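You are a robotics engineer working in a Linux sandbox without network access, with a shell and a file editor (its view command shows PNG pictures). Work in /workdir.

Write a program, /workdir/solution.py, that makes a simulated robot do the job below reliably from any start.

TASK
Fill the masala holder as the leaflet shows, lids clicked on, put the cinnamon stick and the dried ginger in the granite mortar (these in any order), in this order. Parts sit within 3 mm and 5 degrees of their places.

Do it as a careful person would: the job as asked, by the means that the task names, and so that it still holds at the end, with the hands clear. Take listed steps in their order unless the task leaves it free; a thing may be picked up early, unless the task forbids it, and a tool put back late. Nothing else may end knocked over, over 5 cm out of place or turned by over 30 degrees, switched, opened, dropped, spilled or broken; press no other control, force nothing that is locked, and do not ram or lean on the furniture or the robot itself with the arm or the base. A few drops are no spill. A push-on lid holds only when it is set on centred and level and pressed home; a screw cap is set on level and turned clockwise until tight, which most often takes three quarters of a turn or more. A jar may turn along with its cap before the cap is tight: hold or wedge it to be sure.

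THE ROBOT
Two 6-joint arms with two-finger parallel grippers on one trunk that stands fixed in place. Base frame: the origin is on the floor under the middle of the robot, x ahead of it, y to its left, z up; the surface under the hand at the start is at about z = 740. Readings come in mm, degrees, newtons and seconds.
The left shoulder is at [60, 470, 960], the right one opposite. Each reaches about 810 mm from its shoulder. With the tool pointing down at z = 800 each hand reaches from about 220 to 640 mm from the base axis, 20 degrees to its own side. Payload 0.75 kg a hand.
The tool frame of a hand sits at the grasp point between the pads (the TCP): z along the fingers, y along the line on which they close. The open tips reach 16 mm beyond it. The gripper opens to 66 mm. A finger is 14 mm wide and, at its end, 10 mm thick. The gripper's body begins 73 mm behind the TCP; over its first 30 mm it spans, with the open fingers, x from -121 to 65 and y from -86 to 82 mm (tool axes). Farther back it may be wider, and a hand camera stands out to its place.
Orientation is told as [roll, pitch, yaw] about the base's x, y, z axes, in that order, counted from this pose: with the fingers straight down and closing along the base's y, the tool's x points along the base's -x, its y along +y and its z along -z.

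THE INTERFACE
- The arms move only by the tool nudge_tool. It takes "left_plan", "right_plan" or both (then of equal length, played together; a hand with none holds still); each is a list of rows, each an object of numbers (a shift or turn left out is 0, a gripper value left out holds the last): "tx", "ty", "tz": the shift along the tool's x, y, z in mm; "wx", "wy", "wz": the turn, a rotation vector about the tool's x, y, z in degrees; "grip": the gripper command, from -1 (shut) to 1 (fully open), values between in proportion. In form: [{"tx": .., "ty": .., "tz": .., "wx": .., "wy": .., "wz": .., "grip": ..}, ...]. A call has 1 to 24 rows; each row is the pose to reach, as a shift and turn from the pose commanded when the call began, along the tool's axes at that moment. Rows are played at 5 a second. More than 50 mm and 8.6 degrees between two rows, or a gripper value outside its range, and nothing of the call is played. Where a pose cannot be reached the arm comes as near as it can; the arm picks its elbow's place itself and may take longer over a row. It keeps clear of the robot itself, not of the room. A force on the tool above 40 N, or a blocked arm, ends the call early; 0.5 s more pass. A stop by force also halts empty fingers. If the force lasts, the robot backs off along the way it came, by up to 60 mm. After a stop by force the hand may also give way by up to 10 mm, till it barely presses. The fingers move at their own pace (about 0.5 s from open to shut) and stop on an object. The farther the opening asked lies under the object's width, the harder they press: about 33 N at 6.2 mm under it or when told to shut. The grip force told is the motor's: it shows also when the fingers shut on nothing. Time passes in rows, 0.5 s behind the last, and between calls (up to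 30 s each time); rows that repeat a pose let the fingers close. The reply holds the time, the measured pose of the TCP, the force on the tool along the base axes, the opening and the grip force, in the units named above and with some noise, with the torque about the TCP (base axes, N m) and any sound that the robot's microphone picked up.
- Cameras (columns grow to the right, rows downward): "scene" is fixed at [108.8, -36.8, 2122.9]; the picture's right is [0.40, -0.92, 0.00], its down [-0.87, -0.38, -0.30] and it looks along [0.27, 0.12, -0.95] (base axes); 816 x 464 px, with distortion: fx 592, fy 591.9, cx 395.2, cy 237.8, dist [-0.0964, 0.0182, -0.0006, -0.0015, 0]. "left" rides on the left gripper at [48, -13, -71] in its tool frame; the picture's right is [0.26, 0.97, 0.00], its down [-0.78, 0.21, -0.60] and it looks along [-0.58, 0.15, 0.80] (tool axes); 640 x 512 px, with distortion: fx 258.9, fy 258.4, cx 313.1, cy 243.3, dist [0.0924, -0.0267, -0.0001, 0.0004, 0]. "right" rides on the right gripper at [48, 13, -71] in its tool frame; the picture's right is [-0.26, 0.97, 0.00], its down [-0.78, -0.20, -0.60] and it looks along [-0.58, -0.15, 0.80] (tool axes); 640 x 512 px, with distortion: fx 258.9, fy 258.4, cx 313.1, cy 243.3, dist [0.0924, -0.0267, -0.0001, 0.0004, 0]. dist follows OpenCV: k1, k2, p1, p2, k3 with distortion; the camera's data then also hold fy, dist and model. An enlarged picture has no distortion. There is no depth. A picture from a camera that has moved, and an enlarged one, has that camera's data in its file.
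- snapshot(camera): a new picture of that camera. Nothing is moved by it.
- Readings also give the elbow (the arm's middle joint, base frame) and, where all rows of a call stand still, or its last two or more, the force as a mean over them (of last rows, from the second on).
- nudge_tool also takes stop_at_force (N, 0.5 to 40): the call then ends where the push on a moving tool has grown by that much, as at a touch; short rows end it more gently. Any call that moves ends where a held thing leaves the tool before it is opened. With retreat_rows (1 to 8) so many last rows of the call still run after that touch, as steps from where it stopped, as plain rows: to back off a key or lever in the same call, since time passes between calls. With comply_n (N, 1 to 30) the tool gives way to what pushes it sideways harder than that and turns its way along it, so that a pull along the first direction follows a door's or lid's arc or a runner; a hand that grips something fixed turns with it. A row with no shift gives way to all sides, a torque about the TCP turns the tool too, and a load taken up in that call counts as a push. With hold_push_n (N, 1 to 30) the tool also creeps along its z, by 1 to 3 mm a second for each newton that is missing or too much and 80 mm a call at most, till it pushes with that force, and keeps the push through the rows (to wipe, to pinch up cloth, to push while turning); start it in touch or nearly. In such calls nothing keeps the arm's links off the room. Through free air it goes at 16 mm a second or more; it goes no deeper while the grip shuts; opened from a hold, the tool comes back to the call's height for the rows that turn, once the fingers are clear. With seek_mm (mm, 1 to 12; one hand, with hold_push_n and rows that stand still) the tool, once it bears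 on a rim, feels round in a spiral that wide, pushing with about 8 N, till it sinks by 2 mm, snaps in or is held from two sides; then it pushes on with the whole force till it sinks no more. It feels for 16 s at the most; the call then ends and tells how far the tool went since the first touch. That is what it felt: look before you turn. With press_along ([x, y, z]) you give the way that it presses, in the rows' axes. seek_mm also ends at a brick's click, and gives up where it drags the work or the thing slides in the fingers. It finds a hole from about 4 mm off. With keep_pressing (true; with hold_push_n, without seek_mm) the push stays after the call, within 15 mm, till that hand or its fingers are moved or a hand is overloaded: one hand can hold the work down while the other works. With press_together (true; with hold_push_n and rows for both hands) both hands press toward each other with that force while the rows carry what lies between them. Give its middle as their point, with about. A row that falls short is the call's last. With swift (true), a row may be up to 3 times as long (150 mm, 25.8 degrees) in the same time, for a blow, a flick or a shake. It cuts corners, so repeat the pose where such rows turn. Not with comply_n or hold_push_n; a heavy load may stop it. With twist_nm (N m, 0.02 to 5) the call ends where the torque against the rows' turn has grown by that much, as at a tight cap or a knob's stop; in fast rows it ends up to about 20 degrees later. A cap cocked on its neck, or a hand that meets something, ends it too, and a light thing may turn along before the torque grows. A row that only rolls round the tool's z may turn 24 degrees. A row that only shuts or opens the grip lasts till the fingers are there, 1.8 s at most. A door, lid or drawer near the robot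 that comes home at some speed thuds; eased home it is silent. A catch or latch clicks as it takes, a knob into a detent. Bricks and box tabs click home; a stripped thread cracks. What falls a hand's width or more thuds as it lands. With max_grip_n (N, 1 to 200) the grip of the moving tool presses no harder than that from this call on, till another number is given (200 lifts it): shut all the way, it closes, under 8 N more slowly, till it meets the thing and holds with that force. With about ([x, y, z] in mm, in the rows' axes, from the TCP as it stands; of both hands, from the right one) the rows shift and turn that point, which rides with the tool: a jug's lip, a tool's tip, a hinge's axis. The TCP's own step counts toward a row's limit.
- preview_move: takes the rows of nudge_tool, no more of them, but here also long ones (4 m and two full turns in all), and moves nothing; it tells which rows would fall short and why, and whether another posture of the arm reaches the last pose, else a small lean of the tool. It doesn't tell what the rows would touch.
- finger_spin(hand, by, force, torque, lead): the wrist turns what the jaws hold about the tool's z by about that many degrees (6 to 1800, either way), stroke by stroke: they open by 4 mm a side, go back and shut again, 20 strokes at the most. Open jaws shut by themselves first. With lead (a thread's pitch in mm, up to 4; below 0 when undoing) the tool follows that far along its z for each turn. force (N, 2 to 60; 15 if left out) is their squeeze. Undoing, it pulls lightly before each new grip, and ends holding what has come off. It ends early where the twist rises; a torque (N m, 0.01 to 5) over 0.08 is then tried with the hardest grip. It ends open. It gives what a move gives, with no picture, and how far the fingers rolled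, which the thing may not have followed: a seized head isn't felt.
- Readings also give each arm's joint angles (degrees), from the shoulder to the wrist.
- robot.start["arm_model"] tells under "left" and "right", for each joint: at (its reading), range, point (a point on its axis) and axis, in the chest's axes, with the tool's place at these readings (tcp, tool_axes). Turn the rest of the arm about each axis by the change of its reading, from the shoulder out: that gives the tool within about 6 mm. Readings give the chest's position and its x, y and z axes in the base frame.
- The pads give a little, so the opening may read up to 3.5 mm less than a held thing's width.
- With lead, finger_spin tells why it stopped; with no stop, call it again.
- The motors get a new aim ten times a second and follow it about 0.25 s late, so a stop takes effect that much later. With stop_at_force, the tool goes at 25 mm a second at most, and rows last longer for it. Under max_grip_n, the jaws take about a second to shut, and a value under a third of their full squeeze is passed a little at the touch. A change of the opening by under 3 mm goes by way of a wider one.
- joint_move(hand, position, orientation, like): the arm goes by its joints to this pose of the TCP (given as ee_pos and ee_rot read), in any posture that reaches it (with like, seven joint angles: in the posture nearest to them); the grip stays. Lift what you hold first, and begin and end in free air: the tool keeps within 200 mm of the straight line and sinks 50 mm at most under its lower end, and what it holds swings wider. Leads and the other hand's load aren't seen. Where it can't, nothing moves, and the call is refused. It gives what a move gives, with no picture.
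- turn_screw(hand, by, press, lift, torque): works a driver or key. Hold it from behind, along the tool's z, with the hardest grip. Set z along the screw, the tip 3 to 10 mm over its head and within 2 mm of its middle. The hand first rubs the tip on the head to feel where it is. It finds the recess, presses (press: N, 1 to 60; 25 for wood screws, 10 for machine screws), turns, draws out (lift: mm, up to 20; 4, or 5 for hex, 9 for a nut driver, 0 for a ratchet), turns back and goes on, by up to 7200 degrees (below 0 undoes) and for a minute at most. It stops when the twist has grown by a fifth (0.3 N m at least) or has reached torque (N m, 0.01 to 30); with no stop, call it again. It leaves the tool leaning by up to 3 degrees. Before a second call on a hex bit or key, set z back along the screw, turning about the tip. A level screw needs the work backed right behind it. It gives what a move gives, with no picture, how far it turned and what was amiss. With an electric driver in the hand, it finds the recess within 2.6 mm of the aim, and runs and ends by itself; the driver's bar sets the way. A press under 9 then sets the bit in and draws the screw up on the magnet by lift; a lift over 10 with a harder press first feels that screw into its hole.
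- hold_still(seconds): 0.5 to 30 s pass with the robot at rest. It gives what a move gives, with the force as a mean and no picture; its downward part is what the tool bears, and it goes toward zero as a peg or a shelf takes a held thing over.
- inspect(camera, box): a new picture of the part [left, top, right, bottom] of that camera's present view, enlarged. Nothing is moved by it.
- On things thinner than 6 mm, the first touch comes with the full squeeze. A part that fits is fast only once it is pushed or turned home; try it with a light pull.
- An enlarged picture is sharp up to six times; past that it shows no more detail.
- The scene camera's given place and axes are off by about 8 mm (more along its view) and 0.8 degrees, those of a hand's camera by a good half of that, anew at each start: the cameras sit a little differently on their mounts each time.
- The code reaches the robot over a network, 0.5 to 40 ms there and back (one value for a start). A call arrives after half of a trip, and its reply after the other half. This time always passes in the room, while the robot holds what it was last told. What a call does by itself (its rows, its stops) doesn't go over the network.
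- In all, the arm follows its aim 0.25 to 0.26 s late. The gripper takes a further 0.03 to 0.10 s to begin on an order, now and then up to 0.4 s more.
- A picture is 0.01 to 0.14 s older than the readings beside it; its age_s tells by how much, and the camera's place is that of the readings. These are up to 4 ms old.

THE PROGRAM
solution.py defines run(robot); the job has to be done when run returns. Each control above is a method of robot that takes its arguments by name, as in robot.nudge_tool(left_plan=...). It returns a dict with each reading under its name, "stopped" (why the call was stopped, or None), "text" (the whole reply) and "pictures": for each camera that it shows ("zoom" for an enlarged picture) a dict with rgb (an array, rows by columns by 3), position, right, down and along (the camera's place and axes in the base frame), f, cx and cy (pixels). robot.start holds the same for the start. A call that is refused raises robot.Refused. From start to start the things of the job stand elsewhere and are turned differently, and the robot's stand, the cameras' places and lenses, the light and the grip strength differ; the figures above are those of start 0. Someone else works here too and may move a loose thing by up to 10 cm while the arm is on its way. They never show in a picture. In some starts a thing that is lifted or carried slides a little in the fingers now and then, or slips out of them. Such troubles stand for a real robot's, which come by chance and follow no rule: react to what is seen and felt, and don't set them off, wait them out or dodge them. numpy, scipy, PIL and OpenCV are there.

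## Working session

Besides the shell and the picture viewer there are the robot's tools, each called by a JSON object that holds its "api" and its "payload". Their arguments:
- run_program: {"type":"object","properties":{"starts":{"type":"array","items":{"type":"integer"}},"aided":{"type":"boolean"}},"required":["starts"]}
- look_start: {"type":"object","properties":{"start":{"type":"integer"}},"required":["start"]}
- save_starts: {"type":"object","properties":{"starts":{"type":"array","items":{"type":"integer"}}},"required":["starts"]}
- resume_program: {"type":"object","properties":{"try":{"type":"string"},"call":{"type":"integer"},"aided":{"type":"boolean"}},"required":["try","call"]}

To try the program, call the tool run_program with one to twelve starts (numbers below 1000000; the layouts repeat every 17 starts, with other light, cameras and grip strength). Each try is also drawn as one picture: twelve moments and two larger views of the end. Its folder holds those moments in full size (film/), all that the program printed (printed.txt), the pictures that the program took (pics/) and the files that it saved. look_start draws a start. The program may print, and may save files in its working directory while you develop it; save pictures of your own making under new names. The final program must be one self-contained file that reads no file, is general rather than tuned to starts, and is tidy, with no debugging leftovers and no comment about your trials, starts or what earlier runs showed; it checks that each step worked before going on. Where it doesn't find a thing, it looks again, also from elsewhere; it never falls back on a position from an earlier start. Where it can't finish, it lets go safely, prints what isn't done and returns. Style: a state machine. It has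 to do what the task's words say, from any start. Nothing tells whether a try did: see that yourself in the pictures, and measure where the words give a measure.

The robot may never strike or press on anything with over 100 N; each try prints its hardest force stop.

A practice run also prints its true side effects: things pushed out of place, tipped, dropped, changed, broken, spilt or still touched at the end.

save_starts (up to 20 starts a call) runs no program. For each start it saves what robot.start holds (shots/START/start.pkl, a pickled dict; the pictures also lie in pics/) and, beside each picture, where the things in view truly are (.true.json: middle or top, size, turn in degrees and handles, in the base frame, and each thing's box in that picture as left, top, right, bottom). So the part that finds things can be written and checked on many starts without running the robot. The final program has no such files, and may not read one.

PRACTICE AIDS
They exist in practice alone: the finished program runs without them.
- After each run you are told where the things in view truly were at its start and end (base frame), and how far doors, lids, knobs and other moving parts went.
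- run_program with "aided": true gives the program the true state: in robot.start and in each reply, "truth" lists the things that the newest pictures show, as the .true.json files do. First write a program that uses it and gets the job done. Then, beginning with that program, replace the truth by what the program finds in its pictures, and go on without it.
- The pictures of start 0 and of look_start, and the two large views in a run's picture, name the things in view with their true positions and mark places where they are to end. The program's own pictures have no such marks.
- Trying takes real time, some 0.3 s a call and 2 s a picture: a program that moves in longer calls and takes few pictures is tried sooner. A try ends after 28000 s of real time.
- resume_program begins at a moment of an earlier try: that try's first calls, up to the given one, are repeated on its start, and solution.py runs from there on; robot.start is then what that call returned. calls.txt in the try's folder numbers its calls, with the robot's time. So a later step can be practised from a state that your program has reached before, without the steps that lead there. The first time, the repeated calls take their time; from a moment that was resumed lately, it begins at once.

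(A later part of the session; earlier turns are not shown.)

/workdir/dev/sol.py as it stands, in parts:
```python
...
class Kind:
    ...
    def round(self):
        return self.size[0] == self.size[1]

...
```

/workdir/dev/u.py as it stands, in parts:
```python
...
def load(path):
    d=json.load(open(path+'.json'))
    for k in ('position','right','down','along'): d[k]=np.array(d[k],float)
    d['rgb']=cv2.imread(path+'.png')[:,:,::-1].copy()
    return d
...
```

```bash
cd /workdir; cat src/10_picture.py src/45_sight.py src/00_geometry.py
```

```text
# ---------------------------------------------------------------- pictures and outline fitting

BINS = 12
ANY_WEIGHTS = np.array([0.35, 1, 1], np.float32)


class Picture:
    """A picture with its lens, its camera's pose and maps of its edges."""

    def __init__(self, rgb, focal, centre, camera, distortion=None):
        self.rgb, self.camera = rgb, camera
        self.focal, self.centre = np.asarray(focal, float), np.asarray(centre, float)
        self.distortion = np.zeros(5) if distortion is None else np.asarray(distortion, float)
        self.smooth = cv2.GaussianBlur(rgb.astype(np.float32), (0, 0), 0.7)
        self.maps = {}

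    @classmethod
    def of(cls, data):
        left, _, right = np.linalg.svd(np.stack([data["right"], data["down"], data["along"]], 1))
        return cls(data["rgb"], (data["f"], data.get("fy") or data["f"]), (data["cx"], data["cy"]),
                   pose(data["position"], left @ right), data.get("dist"))

    def halved(self):
        rgb = cv2.resize(self.rgb, None, fx=0.5, fy=0.5, interpolation=cv2.INTER_AREA)
        return Picture(rgb, self.focal / 2, self.centre / 2 - 0.25, self.camera, self.distortion)

    def pixels(self, points):
        """Project points that are given in the camera's frame."""
        depth = np.maximum(points[..., 2], 1e-3)
        x, y = points[..., 0] / depth, points[..., 1] / depth
        k1, k2, p1, p2, _ = self.distortion
        r2 = np.minimum(x * x + y * y, 2.8)
        gain = 1 + k1 * r2 + k2 * r2 * r2
        bent = [x * gain + 2 * p1 * x * y + p2 * (r2 + 2 * x * x), y * gain + p1 * (r2 + 2 * y * y) + 2 * p2 * x * y]
        return np.stack(bent, -1) * self.focal + self.centre

    def project(self, points):
        return self.pixels(apply(inverse(self.camera), points))

    def ground(self, pixel, height):
        """The point at this height that an undistorted pixel shows."""
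        ray = self.camera[:3, :3] @ np.r_[(np.asarray(pixel) - self.centre) / self.focal, 1]
        return self.camera[:3, 3] + ray * (height - self.camera[2, 3]) / ray[2]

    def inside(self, pixels, margin=4):
        return ((pixels > margin) & (pixels < np.array(self.rgb.shape[1::-1]) - 1 - margin)).all(-1)

    def sample(self, pixels):
        table = np.atleast_2d(pixels.reshape(-1, pixels.shape[-2], 2)).astype(np.float32)
        found = cv2.remap(self.smooth, table, None, cv2.INTER_LINEAR, borderMode=cv2.BORDER_REPLICATE)
        return found.reshape(*pixels.shape[:-1], 3)

    def edge_maps(self, shrink):
        """For each direction, how clearly an edge of that direction runs through each cell (0..255)."""
        if shrink not in self.maps:
            rows, columns = self.rgb.shape[0] // shrink, self.rgb.shape[1] // shrink
            small = cv2.resize(self.smooth[:rows * shrink, :columns * shrink], (columns, rows), interpolation=cv2.INTER_AREA)
            tones = tone(small) * ANY_WEIGHTS
            dx, dy = (cv2.Sobel(tones, cv2.CV_32F, *order, scale=0.25) for order in ((1, 0), (0, 1)))
            xx, yy, xy = (cv2.transform(a * b, np.ones((1, 3))) for a, b in ((dx, dx), (dy, dy), (dx, dy)))
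            total = xx + yy + 1e-9
            strength = total / (total + 0.09 ** 2)
            maps = []
            for angle in np.arange(BINS) * 2 * np.pi / BINS:
                match = ((xx - yy) * np.float32(np.cos(angle)) + xy * np.float32(2 * np.sin(angle))) / total
                maps.append((255 * strength * np.clip(3 * match - 1.8, 0, 1)).astype(np.uint8))
            self.maps[shrink] = np.stack(maps)
        return self.maps[shrink]


def tone(rgb):
    """Log brightness and two log colour ratios: a change of light moves only the first."""
    red, green, blue = np.moveaxis(np.log(np.asarray(rgb, np.float32) + 12), -1, 0)
    return np.stack([(red + green + blue) / 3, 2 * (red - green), 2 * (green - blue)], -1)


@dataclass
class Outline:
    """Points on a thing's edges, the direction across each edge, and the change of tone along that."""
    points: np.ndarray
    along: np.ndarray
    across: np.ndarray
    change: np.ndarray

    def __add__(self, other):
        return joined([self, other])

    def __getitem__(self, chosen):
        return Outline(*(part[chosen] for part in vars(self).values()))

    def moved(self, matrix):
        back = matrix[:3, :3].T
        return Outline(apply(matrix, self.points), self.along @ back, self.across @ back, self.change)


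def joined(outlines):
    return Outline(*(np.concatenate(parts) for parts in zip(*(vars(outline).values() for outline in outlines))))


ANY_CHANGE, DARKER, GREYER = (0, 0, 0), (-1, 0, 0), (0, -0.45, -0.9)


def make_outline(points, along, across, change):
    return Outline(points, *(unit(np.asarray(part, float)) + 0 * points for part in (along, across, change)))


def circle(centre, radius, change=ANY_CHANGE, spacing=3.0):
    angles = np.linspace(0, 2 * np.pi, int(2 * np.pi * radius / spacing), endpoint=False)
    out = np.stack([np.cos(angles), np.sin(angles), 0 * angles], 1)
    return make_outline(np.asarray(centre) + radius * out, np.cross(UP, out), -out, change)


def line(first, last, across, change=ANY_CHANGE, spacing=3.0):
    first, last = np.asarray(first, float), np.asarray(last, float)
    count = max(1, round(np.linalg.norm(last - first) / spacing))
    parts = (np.arange(count)[:, None] + 0.5) / count
    return make_outline(first + parts * (last - first), last - first, across, change)


def rectangle(centre, length, width, change=ANY_CHANGE, spacing=3.0, corner=1.0):
    sides = []
    for out, half, half_side in (((1, 0, 0), length / 2, width / 2), ((0, 1, 0), width / 2, length / 2)):
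        for sign in (1, -1):
            middle, side = centre + sign * half * np.array(out), np.cross(UP, out) * (half_side - corner)
            sides.append(line(middle - side, middle + side, -sign * np.array(out), change, spacing))
    return joined(sides)


def draw(picture, outline):
    """Pixels and pixel normals of an outline that is given in the camera's frame."""
    pixels = picture.pixels(outline.points)
    tangent = picture.pixels(outline.points + 0.2 * outline.along) - pixels
    normals = unit(tangent[:, ::-1] * [-1, 1])
    inward = picture.pixels(outline.points + 0.2 * outline.across) - pixels
    return pixels, normals * np.where((normals * inward).sum(1) < 0, -1, 1)[:, None]


def direction_bins(normals):
    return np.round(np.arctan2(normals[:, 1], normals[:, 0]) / np.pi * BINS).astype(int) % BINS


def edge_scores(picture, outline, shifts, shrink):
    """How well an outline (camera frame) lies on edges after each of these shifts (0..1)."""
    maps = picture.edge_maps(shrink)
    bins = direction_bins(draw(picture, outline)[1])
    cells = np.floor((picture.pixels(outline.points + shifts[:, None]) + 0.5) / shrink).astype(int)
    cells = np.clip(cells, 0, np.array(maps.shape[:0:-1]) - 1)
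    return maps[bins, cells[..., 1], cells[..., 0]].mean(1) / 255


def nearest_edges(picture, pixels, normals, change, reach):
    """The offset along each normal to the best edge within reach, and whether there is one."""
    offsets = np.arange(-reach - 2, reach + 3.0)
    path = pixels[:, None] + offsets[None, :, None] * normals[:, None]
    aside = 1.4 * normals[:, None, ::-1] * [-1, 1]
    profile = picture.sample(np.stack([path - aside, path, path + aside])).mean(0)
    tones, brightness = tone(profile), profile.mean(-1) + 12
    tones[..., 0] = brightness / brightness.mean(1, keepdims=True)
    slope = tones[:, 2:] - tones[:, :-2]
    height = np.where(change.any(1)[:, None], (slope * change[:, None]).sum(-1), np.linalg.norm(slope * ANY_WEIGHTS, axis=-1))
    middle = height[:, 1:-1]
    contrast = np.maximum(middle, 0) * (middle >= height[:, 2:]) * (middle > height[:, :-2])
    contrast *= np.minimum(1, brightness[:, 2:-2] / 110)
    best = (contrast / (contrast + 0.15) * np.exp(-0.5 * (offsets[2:-2] / reach) ** 2)).argmax(1)
    rows = np.arange(len(best))
    before, top, after = (height[rows, best + k] for k in range(3))
    fine = np.clip(0.5 * (before - after) / (before - 2 * top + after - 1e-9), -0.5, 0.5)
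    return best - reach + fine, contrast[rows, best]


@dataclass
class Fit:
    """Of an outline's visible points, count lie on an edge; support is their share, strength weighs it by contrast.

    weakest is the share among the edges of the direction that fits worst: a straight edge alone gives none.
    """
    pose: np.ndarray
    visible: int = 0
    count: int = 0
    support: float = 0.0
    strength: float = 0.0
    weakest: float = 0.0


def fit_outline(picture, outline_at, guess, frame, sigma, start=None, reaches=(6, 4, 3, 2, 2)):
    """Lay a thing's outline on the picture's edges.

    outline_at(pose) gives the visible outline in the world. The thing moves from the guess by a
    step along and about the frame's axes, which is expected to be as large as sigma.
    """
    to_camera = inverse(picture.camera) @ frame
    from_frame = inverse(frame) @ guess
    six = np.zeros(6) if start is None else np.array(start, float)
    prior = np.diag(1 / np.asarray(sigma) ** 2)
    for index, reach in enumerate(reaches):
        if index % 3 == 0:
            local = outline_at(frame @ step(six) @ from_frame).moved(inverse(frame @ step(six)))
        seen = local.moved(to_camera @ step(six))
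        visible = picture.inside(picture.pixels(seen.points)) & (seen.points[:, 2] > 15)
        if visible.sum() < 8:
            return Fit(guess)
        seen, drawn_at = seen[visible], six
        pixels, normals = draw(picture, seen)
        offsets, contrast = nearest_edges(picture, pixels, normals, seen.change, reach)
        clear = np.clip(contrast / 0.04 - 0.5, 0, 1)
        nudged = picture.pixels(seen.points + 0.01 * to_camera[:3, :3].T[:, None])
        by_shift = ((nudged - pixels) * normals).sum(-1).T / 0.01
        slopes = np.c_[by_shift, np.cross(local.points[visible] @ turn(six[3:]).T, by_shift)]
        for _ in range(4):
            miss = offsets - slopes @ (six - drawn_at)
            weights = clear / (1 + (miss / (0.4 * reach)) ** 2) ** 2
            information = slopes.T @ (slopes * weights[:, None])
            six = six + np.linalg.solve(information + prior, slopes.T @ (weights * miss) - prior @ six)
    on_edge = clear * (np.abs(miss) < 1.2)
    shares = np.linalg.solve(normals.T @ normals + 1e-6 * np.eye(2), normals.T @ (normals * on_edge[:, None]))
    return Fit(frame @ step(six) @ from_frame, len(on_edge), int(on_edge.sum()), on_edge.mean(),
               (on_edge * contrast / (contrast + 0.15)).mean(), np.linalg.eigvals(shares).real.min())


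def search_outline(picture, outline_at, guess, frame, sigma, ranges, shrink=2, tries=3):
    """Try a grid of steps (one range for each of the six), then fit from the best few of them."""
    shifts = np.array(list(itertools.product(*ranges[:3])), float)
    to_camera = inverse(picture.camera)
    from_frame = inverse(frame) @ guess
    steps, scores = [], []
    for swing in itertools.product(*ranges[3:]):
        outline = outline_at(frame @ pose(rotation=turn(swing)) @ from_frame).moved(to_camera)
        outline = outline[picture.inside(picture.pixels(outline.points))]
        if len(outline.points) >= 8:
            outline = outline[::1 + len(outline.points) // 110]
            scores.append(edge_scores(picture, outline, shifts @ (to_camera @ frame)[:3, :3].T, shrink))
            steps.append(np.c_[shifts, np.tile(swing, (len(shifts), 1))])
    best = Fit(guess)
    if steps:
        steps = np.vstack(steps)
        scores = np.concatenate(scores) - 0.004 * ((steps / sigma) ** 2).sum(1)
        for _ in range(tries):
            start = steps[scores.argmax()]
            fit = fit_outline(picture, outline_at, guess, frame, sigma, start, (2 * shrink, shrink + 1, 3, 2, 2))
            best = max(best, fit, key=lambda each: each.strength)
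            scores[np.linalg.norm((steps - start) / spread(3.5, 7), axis=1) < 1] = -1
    return best



# ---------------------------------------------------------------- what a hand's camera sees


class Sight:
    """One picture from a hand's camera, in which the holder and the things can be located."""

    def __init__(self, arm, things, held=None):
        self.picture = arm.picture()
        self.tool, self.opening = arm.tool, arm.opening
        self.things = [thing for thing in things if apart(thing.pose, self.tool) < 260]
        self.held = held
        keep(what='sight', picture=(self.picture.focal, self.picture.centre, self.picture.camera, self.picture.distortion), tool=self.tool, opening=self.opening, hand=arm.hand, joints=arm.joints, things=[(t.name, t.pose.copy()) for t in self.things], held=held and (held.name, held.pose.copy()), number=snap_count())  #DEV

    def solids(self, without=None):
        solids = [(thing.kind.shape, thing.pose) for thing in self.things if thing is not without]
        if self.held is not None and self.held is not without:
            solids.append((self.held.kind.shape, self.tool @ self.held.pose))
        return solids + [(Fingers(self.opening), self.tool)]

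    def fingertips(self):
        """The point between the fingertips in the camera's frame, or None."""
        ranges = [np.arange(-14, 15, 2)] * 3 + [[0]] * 3
        fit = search_outline(self.picture, Fingers(self.opening).outline().moved, self.tool, self.tool, spread(6, 0.45),
                             ranges, 4, 4)
        note('    fingers', as_step(inverse(self.tool) @ fit.pose) / spread(1, 1), 'support %.2f %d' % (fit.support, fit.count))  #DEV
        return apply(inverse(self.picture.camera) @ fit.pose, FINGERTIPS) if fit.support > 0.75 else None

    def holder(self, guess, sigma, reach=0, swing=0):
        """Fit the holder; with a reach (mm) and a swing (degrees) it is first searched for that widely."""
        eye = self.picture.camera[:3, 3]
        edge = HOLDER_EDGE.moved(guess)
        near = HOLDER_OUTLINE.moved(guess) + edge[((eye - edge.points) * edge.across).sum(1) > 10]
        near = near[np.linalg.norm(near.points - eye, axis=1) < 6 * (eye[2] - HOLDER_TOP)]
        visible = unhidden(near, eye, self.solids()).moved(inverse(guess))
        frame = pose(guess[:3, 3])
        if not reach:
            return fit_outline(self.picture, visible.moved, guess, frame, sigma)
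        shifts = np.arange(-reach, reach + 1, 3 + reach // 30)
        ranges = [shifts, shifts, np.linspace(-0.4, 0.4, 1 + 2 * (reach // 15)) * reach * (reach >= 15), [0], [0],
                  np.arange(-swing, swing + 0.1, 2) * DEG]
        return search_outline(self.picture, visible.moved, guess, frame, sigma, ranges, 4, 4)

    def thing(self, thing, guess, sigma, reach=0):
        """Fit a thing that lies about; with a reach (mm) it is first searched for that widely."""
        picture = self.picture.halved() if thing.kind.close_up else self.picture
        outline_at = outliner(thing.kind.near, picture, self.solids(thing))
        frame = pose(apply(guess, UP * thing.kind.pivot))
        if not reach:
            return fit_outline(picture, outline_at, guess, frame, sigma)
        shifts = np.arange(-reach, reach + 0.1, 1.5)
        turns = [np.arange(-1, 2) * min(each, 7 * DEG) if each > 2 * DEG else [0] for each in sigma[3:]]
        return search_outline(picture, outline_at, guess, frame, sigma, [shifts, shifts, [0], *turns], 3)

    def in_hand(self, point):
        """Fit the held thing, which can slide between the pads and turn about the held point; in the tool's frame."""
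        picture = self.picture.halved()
        outline_at = outliner(self.held.kind.near, picture, self.solids(self.held)[-1:])
        frame, guess = self.tool @ pose(apply(self.held.pose, point)), self.tool @ self.held.pose
        best = fit_outline(picture, outline_at, guess, frame, spread((1.5, 0.8, 1.5), (1.2, 2.5, 1)), reaches=(4, 3, 2, 2))
        for reach, swing in ((7.5, 12), (24, 68)):
            shifts, sigma = np.arange(-reach, reach + 0.1, 1.5), spread((reach / 2, 1, reach / 2), (1.5, 0.6 * swing, 1))
            ranges = [shifts, [0], shifts, [0], np.arange(-swing, swing + 1, 4) * DEG, [0]]
            fit = search_outline(picture, outline_at, guess, frame, sigma, ranges)
            if fit.count > 40 and fit.support > 0.6 and fit.strength * fit.visible > 1.25 * best.strength * best.visible:
                note('      wider', reach, '%.2f %d from %.2f %d' % (fit.support, fit.count, best.support, best.count))  #DEV
                best = fit
        best.pose = inverse(self.tool) @ best.pose
        return best


def overviews(arm, terrain):
    """Tool poses from which the hand's camera looks down on the arm's side of the work area."""
    for x, y in ((330, 400), (520, 400), (520, 130), (330, 130)):
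        position = np.array([x, y * arm.side, 930.0])
        tool = pose(position, aimed(bearing_of(arm, position), -15 * DEG))
        if strain(arm, tool) < np.inf and terrain.hand_clearance(tool, finger_points(WIDE_OPEN)) > 30:
            yield tool


def viewpoints(arm, terrain):
    """Tool poses from which the hand's camera sees the holder; each differs most from those before it."""
    holder, poses = terrain.world.holder[:3, 3], []
    toward = unit((holder - shoulder(arm.hand)) * [1, 1, 0])
    bearing = np.arctan2(toward[1], toward[0])
    for azimuth, tilt, roll, distance in itertools.product((-40, 0, 40), (-5, 10, 25), (-75, -35, 0, 35, 75), (175, 230, 290)):
        camera = pose(rotation=aimed(bearing + azimuth * DEG, tilt * DEG, roll * DEG)) @ arm.model.mount
        camera[:3, 3] = holder - 35 * toward - distance * camera[:3, 2]
        tool = camera @ inverse(arm.model.mount)
        if camera[2, 2] < -0.55 and strain(arm, tool) < 2.5 and terrain.hand_clearance(tool, finger_points(WIDE_OPEN)) > 45:
            poses.append(tool)
    poses.sort(key=lambda tool: strain(arm, tool))
    joints = np.array([arm.model.rough_joints(tool) for tool in poses])
    gaps = np.full(len(poses), np.inf)
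    for _ in poses:
        index = gaps.argmax()
        yield poses[index]
        gaps = np.minimum(gaps, np.linalg.norm((joints - joints[index]) * [2, 1.5, 1, 1, 1, 0.7], axis=1))
"""Fill the masala holder as its leaflet shows, then put the cinnamon and the ginger in the mortar.

Lengths are in mm, angles in radians unless a name says otherwise, and poses are 4x4 matrices.
The scene camera finds the things, the hand cameras guide each grasp and each setting down, and
a state machine (class Job) takes the next step from what it sees.
"""
import collections
import contextlib
import copy
import functools
import itertools
import re
from dataclasses import dataclass, replace

import cv2
import numpy as np
from scipy import ndimage
from scipy.spatial.transform import Rotation

cv2.setNumThreads(1)

# ---------------------------------------------------------------- geometry

DEG = np.pi / 180
UP = np.array([0.0, 0.0, 1.0])


def pose(position=(0, 0, 0), rotation=None):
    matrix = np.eye(4)
    matrix[:3, 3] = position
    if rotation is not None:
        matrix[:3, :3] = rotation
    return matrix


def turn(vector):
    return cv2.Rodrigues(np.asarray(vector, float))[0]


def rot_z(angle):
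    c, s = np.cos(angle), np.sin(angle)
    return np.array([[c, -s, 0], [s, c, 0], [0, 0, 1]])


def rot_y(angle):
    c, s = np.cos(angle), np.sin(angle)
    return np.array([[c, 0, s], [0, 1, 0], [-s, 0, c]])


def flat(x, y, z, yaw=0.0):
    return pose((x, y, z), rot_z(yaw))


def inverse(matrix):
    back = matrix[:3, :3].T
    return pose(-back @ matrix[:3, 3], back)


def apply(matrix, points):
    return np.asarray(points, float) @ matrix[:3, :3].T + matrix[:3, 3]


def shifted(matrix, shift):
    moved = np.array(matrix, float)
    moved[..., :3, 3] += shift
    return moved


def step(six):
    """The pose made of a shift and a rotation vector."""
    return pose(six[:3], turn(six[3:]))


def as_step(matrix):
    return np.r_[matrix[:3, 3], Rotation.from_matrix(matrix[:3, :3]).as_rotvec()]


def between(first, second, part):
    swing = as_step(inverse(first) @ second)[3:]
    return pose(first[:3, 3] + part * (second[:3, 3] - first[:3, 3]), first[:3, :3] @ turn(part * swing))


def unit(vector):
    return vector / np.sqrt((vector * vector).sum(-1, keepdims=True) + 1e-24)


def wrap(angle):
    return (angle + np.pi) % (2 * np.pi) - np.pi


def yaw_of(matrix):
    return np.arctan2(matrix[1, 0], matrix[0, 0])


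def lean_of(matrix):
    return np.arccos(np.clip(matrix[2, 2], -1, 1))


def apart(first, second):
    """The level distance between two poses."""
    return float(np.linalg.norm(first[:2, 3] - second[:2, 3]))


def spread(shift, tilt_deg):
    """Six standard deviations from those of a shift and of a turn."""
    return np.r_[np.broadcast_to(shift, 3), np.broadcast_to(tilt_deg, 3) * DEG]
```

{"api": "save_starts", "payload": {"starts": [200,201,202,203,204,205,206,207,208,209,210,211,212,213,214,215,216,217,218,219]}}

```text
shots/200: start.pkl, pics/000_scene.true.json, pics/000_right.true.json, pics/000_left.true.json
shots/201: start.pkl, pics/000_scene.true.json, pics/000_right.true.json, pics/000_left.true.json
shots/202: start.pkl, pics/000_scene.true.json, pics/000_right.true.json, pics/000_left.true.json
shots/203: start.pkl, pics/000_scene.true.json, pics/000_right.true.json, pics/000_left.true.json
shots/204: start.pkl, pics/000_scene.true.json, pics/000_right.true.json, pics/000_left.true.json
shots/205: start.pkl, pics/000_scene.true.json, pics/000_right.true.json, pics/000_left.true.json
shots/206: start.pkl, pics/000_scene.true.json, pics/000_right.true.json, pics/000_left.true.json
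shots/207: start.pkl, pics/000_scene.true.json, pics/000_right.true.json, pics/000_left.true.json
shots/208: start.pkl, pics/000_scene.true.json, pics/000_right.true.json, pics/000_left.true.json
shots/209: start.pkl, pics/000_scene.true.json, pics/000_right.true.json, pics/000_left.true.json
shots/210: start.pkl, pics/000_scene.true.json, pics/000_right.true.json, pics/000_left.true.json
shots/211: start.pkl, pics/000_scene.true.json, pics/000_right.true.json, pics/000_left.true.json
shots/212: start.pkl, pics/000_scene.true.json, pics/000_right.true.json, pics/000_left.true.json
shots/213: start.pkl, pics/000_scene.true.json, pics/000_right.true.json, pics/000_left.true.json
shots/214: start.pkl, pics/000_scene.true.json, pics/000_right.true.json, pics/000_left.true.json
shots/215: start.pkl, pics/000_scene.true.json, pics/000_right.true.json, pics/000_left.true.json
shots/216: start.pkl, pics/000_scene.true.json, pics/000_right.true.json, pics/000_left.true.json
shots/217: start.pkl, pics/000_scene.true.json, pics/000_right.true.json, pics/000_left.true.json
shots/218: start.pkl, pics/000_scene.true.json, pics/000_right.true.json, pics/000_left.true.json
shots/219: start.pkl, pics/000_scene.true.json, pics/000_right.true.json, pics/000_left.true.json
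```

{"api": "save_starts", "payload": {"starts": [220,221,222,223,224,225,226,227,228,229,230,231,232,233,234,235,236,237,238,239]}}

```text
shots/220: start.pkl, pics/000_scene.true.json, pics/000_right.true.json, pics/000_left.true.json
shots/221: start.pkl, pics/000_scene.true.json, pics/000_right.true.json, pics/000_left.true.json
shots/222: start.pkl, pics/000_scene.true.json, pics/000_right.true.json, pics/000_left.true.json
shots/223: start.pkl, pics/000_scene.true.json, pics/000_right.true.json, pics/000_left.true.json
shots/224: start.pkl, pics/000_scene.true.json, pics/000_right.true.json, pics/000_left.true.json
shots/225: start.pkl, pics/000_scene.true.json, pics/000_right.true.json, pics/000_left.true.json
shots/226: start.pkl, pics/000_scene.true.json, pics/000_right.true.json, pics/000_left.true.json
shots/227: start.pkl, pics/000_scene.true.json, pics/000_right.true.json, pics/000_left.true.json
shots/228: start.pkl, pics/000_scene.true.json, pics/000_right.true.json, pics/000_left.true.json
shots/229: start.pkl, pics/000_scene.true.json, pics/000_right.true.json, pics/000_left.true.json
shots/230: start.pkl, pics/000_scene.true.json, pics/000_right.true.json, pics/000_left.true.json
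shots/231: start.pkl, pics/000_scene.true.json, pics/000_right.true.json, pics/000_left.true.json
shots/232: start.pkl, pics/000_scene.true.json, pics/000_right.true.json, pics/000_left.true.json
shots/233: start.pkl, pics/000_scene.true.json, pics/000_right.true.json, pics/000_left.true.json
shots/234: start.pkl, pics/000_scene.true.json, pics/000_right.true.json, pics/000_left.true.json
shots/235: start.pkl, pics/000_scene.true.json, pics/000_right.true.json, pics/000_left.true.json
shots/236: start.pkl, pics/000_scene.true.json, pics/000_right.true.json, pics/000_left.true.json
shots/237: start.pkl, pics/000_scene.true.json, pics/000_right.true.json, pics/000_left.true.json
shots/238: start.pkl, pics/000_scene.true.json, pics/000_right.true.json, pics/000_left.true.json
shots/239: start.pkl, pics/000_scene.true.json, pics/000_right.true.json, pics/000_left.true.json
```

{"api": "save_starts", "payload": {"starts": [240,241,242,243,244,245,246,247,248,249,250,251,252,253,254,255,256,257,258,259]}}

```text
shots/240: start.pkl, pics/000_scene.true.json, pics/000_right.true.json, pics/000_left.true.json
shots/241: start.pkl, pics/000_scene.true.json, pics/000_right.true.json, pics/000_left.true.json
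shots/242: start.pkl, pics/000_scene.true.json, pics/000_right.true.json, pics/000_left.true.json
shots/243: start.pkl, pics/000_scene.true.json, pics/000_right.true.json, pics/000_left.true.json
shots/244: start.pkl, pics/000_scene.true.json, pics/000_right.true.json, pics/000_left.true.json
shots/245: start.pkl, pics/000_scene.true.json, pics/000_right.true.json, pics/000_left.true.json
shots/246: start.pkl, pics/000_scene.true.json, pics/000_right.true.json, pics/000_left.true.json
shots/247: start.pkl, pics/000_scene.true.json, pics/000_right.true.json, pics/000_left.true.json
shots/248: start.pkl, pics/000_scene.true.json, pics/000_right.true.json, pics/000_left.true.json
shots/249: start.pkl, pics/000_scene.true.json, pics/000_right.true.json, pics/000_left.true.json
shots/250: start.pkl, pics/000_scene.true.json, pics/000_right.true.json, pics/000_left.true.json
shots/251: start.pkl, pics/000_scene.true.json, pics/000_right.true.json, pics/000_left.true.json
shots/252: start.pkl, pics/000_scene.true.json, pics/000_right.true.json, pics/000_left.true.json
shots/253: start.pkl, pics/000_scene.true.json, pics/000_right.true.json, pics/000_left.true.json
shots/254: start.pkl, pics/000_scene.true.json, pics/000_right.true.json, pics/000_left.true.json
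shots/255: start.pkl, pics/000_scene.true.json, pics/000_right.true.json, pics/000_left.true.json
shots/256: start.pkl, pics/000_scene.true.json, pics/000_right.true.json, pics/000_left.true.json
shots/257: start.pkl, pics/000_scene.true.json, pics/000_right.true.json, pics/000_left.true.json
shots/258: start.pkl, pics/000_scene.true.json, pics/000_right.true.json, pics/000_left.true.json
shots/259: start.pkl, pics/000_scene.true.json, pics/000_right.true.json, pics/000_left.true.json
```

```bash
cd /workdir; cat > dev/cams.py <<'E'
import pickle, glob, numpy as np, os
rows=[]
for d in sorted(glob.glob('shots/*'), key=lambda s:int(s.split('/')[1])):
    s=pickle.load(open(d+'/start.pkl','rb')); p=s['pictures']['scene']; n=int(d.split('/')[1])
    pos=np.array(p['position']); v=pos-[480,30,746]
    el=np.degrees(np.arctan2(v[2],np.hypot(*v[:2]))); 
    rows.append((el,n,pos,np.linalg.norm(v),p['f'],p['rgb'].shape))
for el,n,pos,dist,f,sh in sorted(rows,key=lambda r:r[0]):
    print(n,n%17,'el %.0f'%el,pos.round(),'d %.0f f %.0f mm/px %.2f'%(dist,f,dist/f),sh[:2])
E
./py dev/cams.py
```

```text
205 1 el 38 [ 312. -736. 1360.] d 996 f 495 mm/px 2.01 (464, 816)
218 14 el 64 [  54. -439. 2058.] d 1457 f 586 mm/px 2.48 (464, 816)
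259 4 el 65 [-116.  225. 2087.] d 1480 f 592 mm/px 2.50 (464, 816)
232 11 el 66 [  54.  436. 2064.] d 1443 f 592 mm/px 2.44 (464, 816)
251 13 el 66 [ 172.  362. 1762.] d 1112 f 474 mm/px 2.35 (464, 816)
210 6 el 67 [ 183.  401. 1857.] d 1208 f 499 mm/px 2.42 (464, 816)
4 4 el 67 [  77.  439. 2101.] d 1472 f 592 mm/px 2.49 (464, 816)
2 2 el 67 [ 256.  386. 1747.] d 1086 f 455 mm/px 2.39 (464, 816)
8 8 el 67 [  66.  387. 2052.] d 1415 f 592 mm/px 2.39 (464, 816)
254 16 el 67 [ -85.   -0. 2099.] d 1466 f 592 mm/px 2.48 (464, 816)
230 9 el 68 [ -59. -105. 2095.] d 1459 f 592 mm/px 2.46 (464, 816)
222 1 el 68 [ 142.  438. 2037.] d 1396 f 572 mm/px 2.44 (464, 816)
208 4 el 68 [ 136.  278. 1786.] d 1124 f 476 mm/px 2.36 (464, 816)
226 5 el 69 [ 193.  303. 1758.] d 1087 f 511 mm/px 2.13 (464, 816)
12 12 el 69 [ 262. -305. 1777.] d 1105 f 495 mm/px 2.23 (464, 816)
255 0 el 69 [ 267.  375. 1800.] d 1129 f 406 mm/px 2.78 (464, 816)
216 12 el 69 [ -33.  -67. 2110.] d 1461 f 592 mm/px 2.47 (464, 816)
236 15 el 69 [ 129. -344. 2092.] d 1441 f 577 mm/px 2.50 (464, 816)
15 15 el 69 [ 124. -347. 2106.] d 1456 f 585 mm/px 2.49 (464, 816)
256 1 el 69 [ 174. -358. 2059.] d 1403 f 559 mm/px 2.51 (464, 816)
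209 5 el 70 [ 117.  121. 1755.] d 1076 f 485 mm/px 2.22 (464, 816)
249 11 el 70 [ 228.  308. 1771.] d 1091 f 487 mm/px 2.24 (464, 816)
237 16 el 70 [ 187.  283. 1807.] d 1129 f 461 mm/px 2.45 (464, 816)
14 14 el 70 [ 100.  319. 2059.] d 1397 f 592 mm/px 2.36 (464, 816)
10 10 el 70 [ 260.  308. 1739.] d 1055 f 505 mm/px 2.09 (464, 816)
206 2 el 70 [ 225.  298. 1784.] d 1102 f 468 mm/px 2.36 (464, 816)
1 1 el 71 [ 212. -347. 2069.] d 1402 f 558 mm/px 2.51 (464, 816)
233 12 el 71 [ 294. -275. 1777.] d 1091 f 487 mm/px 2.24 (464, 816)
225 4 el 71 [  35.  191. 2128.] d 1461 f 592 mm/px 2.47 (464, 816)
221 0 el 71 [ 152.  -74. 1757.] d 1068 f 527 mm/px 2.03 (464, 816)
257 2 el 71 [ 122. -254. 2087.] d 1417 f 592 mm/px 2.39 (464, 816)
16 16 el 71 [  41.  210. 2144.] d 1476 f 592 mm/px 2.49 (464, 816)
211 7 el 72 [ 144.   89. 1770.] d 1079 f 462 mm/px 2.33 (464, 816)
238 0 el 72 [ 169.  -94. 1761.] d 1069 f 492 mm/px 2.17 (464, 816)
201 14 el 72 [ 115.  269. 2079.] d 1403 f 589 mm/px 2.38 (464, 816)
243 5 el 72 [ 156.  330. 2109.] d 1432 f 592 mm/px 2.42 (464, 816)
235 14 el 72 [ 206.  359. 2068.] d 1390 f 578 mm/px 2.40 (464, 816)
214 10 el 72 [ 336. -258. 1740.] d 1045 f 462 mm/px 2.26 (464, 816)
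202 15 el 73 [  55.   84. 2132.] d 1450 f 592 mm/px 2.45 (464, 816)
219 15 el 73 [ 206. -129. 1793.] d 1094 f 433 mm/px 2.53 (464, 816)
203 16 el 73 [  61.   26. 2135.] d 1451 f 592 mm/px 2.45 (464, 816)
258 3 el 73 [  94. -114. 2134.] d 1447 f 592 mm/px 2.44 (464, 816)
11 11 el 74 [ 224.  203. 1807.] d 1105 f 518 mm/px 2.13 (464, 816)
217 13 el 74 [ 169. -211. 2117.] d 1427 f 592 mm/px 2.41 (464, 816)
253 15 el 74 [ 107.  151. 2122.] d 1430 f 592 mm/px 2.42 (464, 816)
9 9 el 75 [  91.   64. 2153.] d 1460 f 592 mm/px 2.47 (464, 816)
0 0 el 75 [ 109.  -37. 2123.] d 1428 f 592 mm/px 2.41 (464, 816)
5 5 el 75 [ 283.  228. 1785.] d 1076 f 506 mm/px 2.13 (464, 816)
248 10 el 75 [ 265. -158. 1846.] d 1137 f 498 mm/px 2.28 (464, 816)
231 10 el 75 [ 228. -120. 1874.] d 1165 f 531 mm/px 2.19 (464, 816)
247 9 el 76 [ 220.  -47. 1802.] d 1090 f 485 mm/px 2.25 (464, 816)
240 2 el 76 [ 256.  177. 1792.] d 1080 f 434 mm/px 2.49 (464, 816)
3 3 el 76 [ 136.  -53. 2147.] d 1445 f 592 mm/px 2.44 (464, 816)
228 7 el 76 [ 227.   -5. 1788.] d 1072 f 425 mm/px 2.52 (464, 816)
220 16 el 76 [ 279.  200. 1832.] d 1117 f 434 mm/px 2.58 (464, 816)
250 12 el 76 [ 296. -151. 1811.] d 1096 f 516 mm/px 2.12 (464, 816)
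241 3 el 77 [ 248.  -72. 1802.] d 1085 f 448 mm/px 2.42 (464, 816)
204 0 el 77 [ 267.  -83. 1776.] d 1058 f 518 mm/px 2.04 (464, 816)
212 8 el 77 [ 342. -164. 1787.] d 1067 f 477 mm/px 2.24 (464, 816)
213 9 el 77 [ 264.  158. 1845.] d 1127 f 440 mm/px 2.56 (464, 816)
239 1 el 77 [1.740e+02 2.000e+00 2.119e+03] d 1407 f 587 mm/px 2.39 (464, 816)
215 11 el 77 [ 243.   48. 1808.] d 1088 f 452 mm/px 2.41 (464, 816)
223 2 el 78 [ 264.  112. 1793.] d 1072 f 503 mm/px 2.13 (464, 816)
224 3 el 78 [ 325. -143. 1800.] d 1080 f 404 mm/px 2.67 (464, 816)
246 8 el 78 [ 179.   73. 2131.] d 1418 f 592 mm/px 2.40 (464, 816)
245 7 el 78 [ 264.   36. 1794.] d 1070 f 433 mm/px 2.47 (464, 816)
227 6 el 79 [ 195.   71. 2175.] d 1458 f 592 mm/px 2.46 (464, 816)
207 3 el 79 [ 276.  -37. 1810.] d 1085 f 452 mm/px 2.40 (464, 816)
244 6 el 79 [ 310.  180. 1920.] d 1196 f 474 mm/px 2.52 (464, 816)
242 4 el 79 [ 272.   13. 1834.] d 1108 f 449 mm/px 2.47 (464, 816)
13 13 el 79 [ 280.   29. 1814.] d 1086 f 459 mm/px 2.37 (464, 816)
200 13 el 80 [ 306.  -56. 1805.] d 1077 f 516 mm/px 2.09 (464, 816)
234 13 el 80 [ 320.  -64. 1805.] d 1075 f 483 mm/px 2.22 (464, 816)
252 14 el 80 [ 302.   43. 1800.] d 1069 f 410 mm/px 2.61 (464, 816)
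229 8 el 81 [ 322.  -41. 1813.] d 1081 f 458 mm/px 2.36 (464, 816)
7 7 el 81 [ 321.   81. 1796.] d 1063 f 433 mm/px 2.46 (464, 816)
6 6 el 81 [ 380.  163. 1845.] d 1111 f 417 mm/px 2.66 (464, 816)
```

```bash
cd /workdir; ls runs/021_start50; grep -n -i "scoop\|SETBACK" runs/021_start50/out.txt | cut -c1-220 | tail -40
```

```text
calls.txt
film
film.png
log.pkl
out.txt
pics
printed.txt
solution.py
192:SETBACK Setback('the lid is no longer in sight') 
308:    scoop right to None tilt -30 effort 9.2
326:SETBACK Setback('no way is seen to get the scoop in its slot') 
333:SETBACK Setback('no way is seen to get the scoop in its slot') 
340:SETBACK Setback('no way is seen to get the scoop in its slot') 
347:SETBACK Setback('no way is seen to get the scoop in its slot') 
354:SETBACK Setback('no way is seen to get the scoop in its slot') 
361:SETBACK Setback('no way is seen to get the scoop in its slot') 
368:SETBACK Setback('no way is seen to get the scoop in its slot') 
375:SETBACK Setback('no way is seen to get the scoop in its slot') 
```

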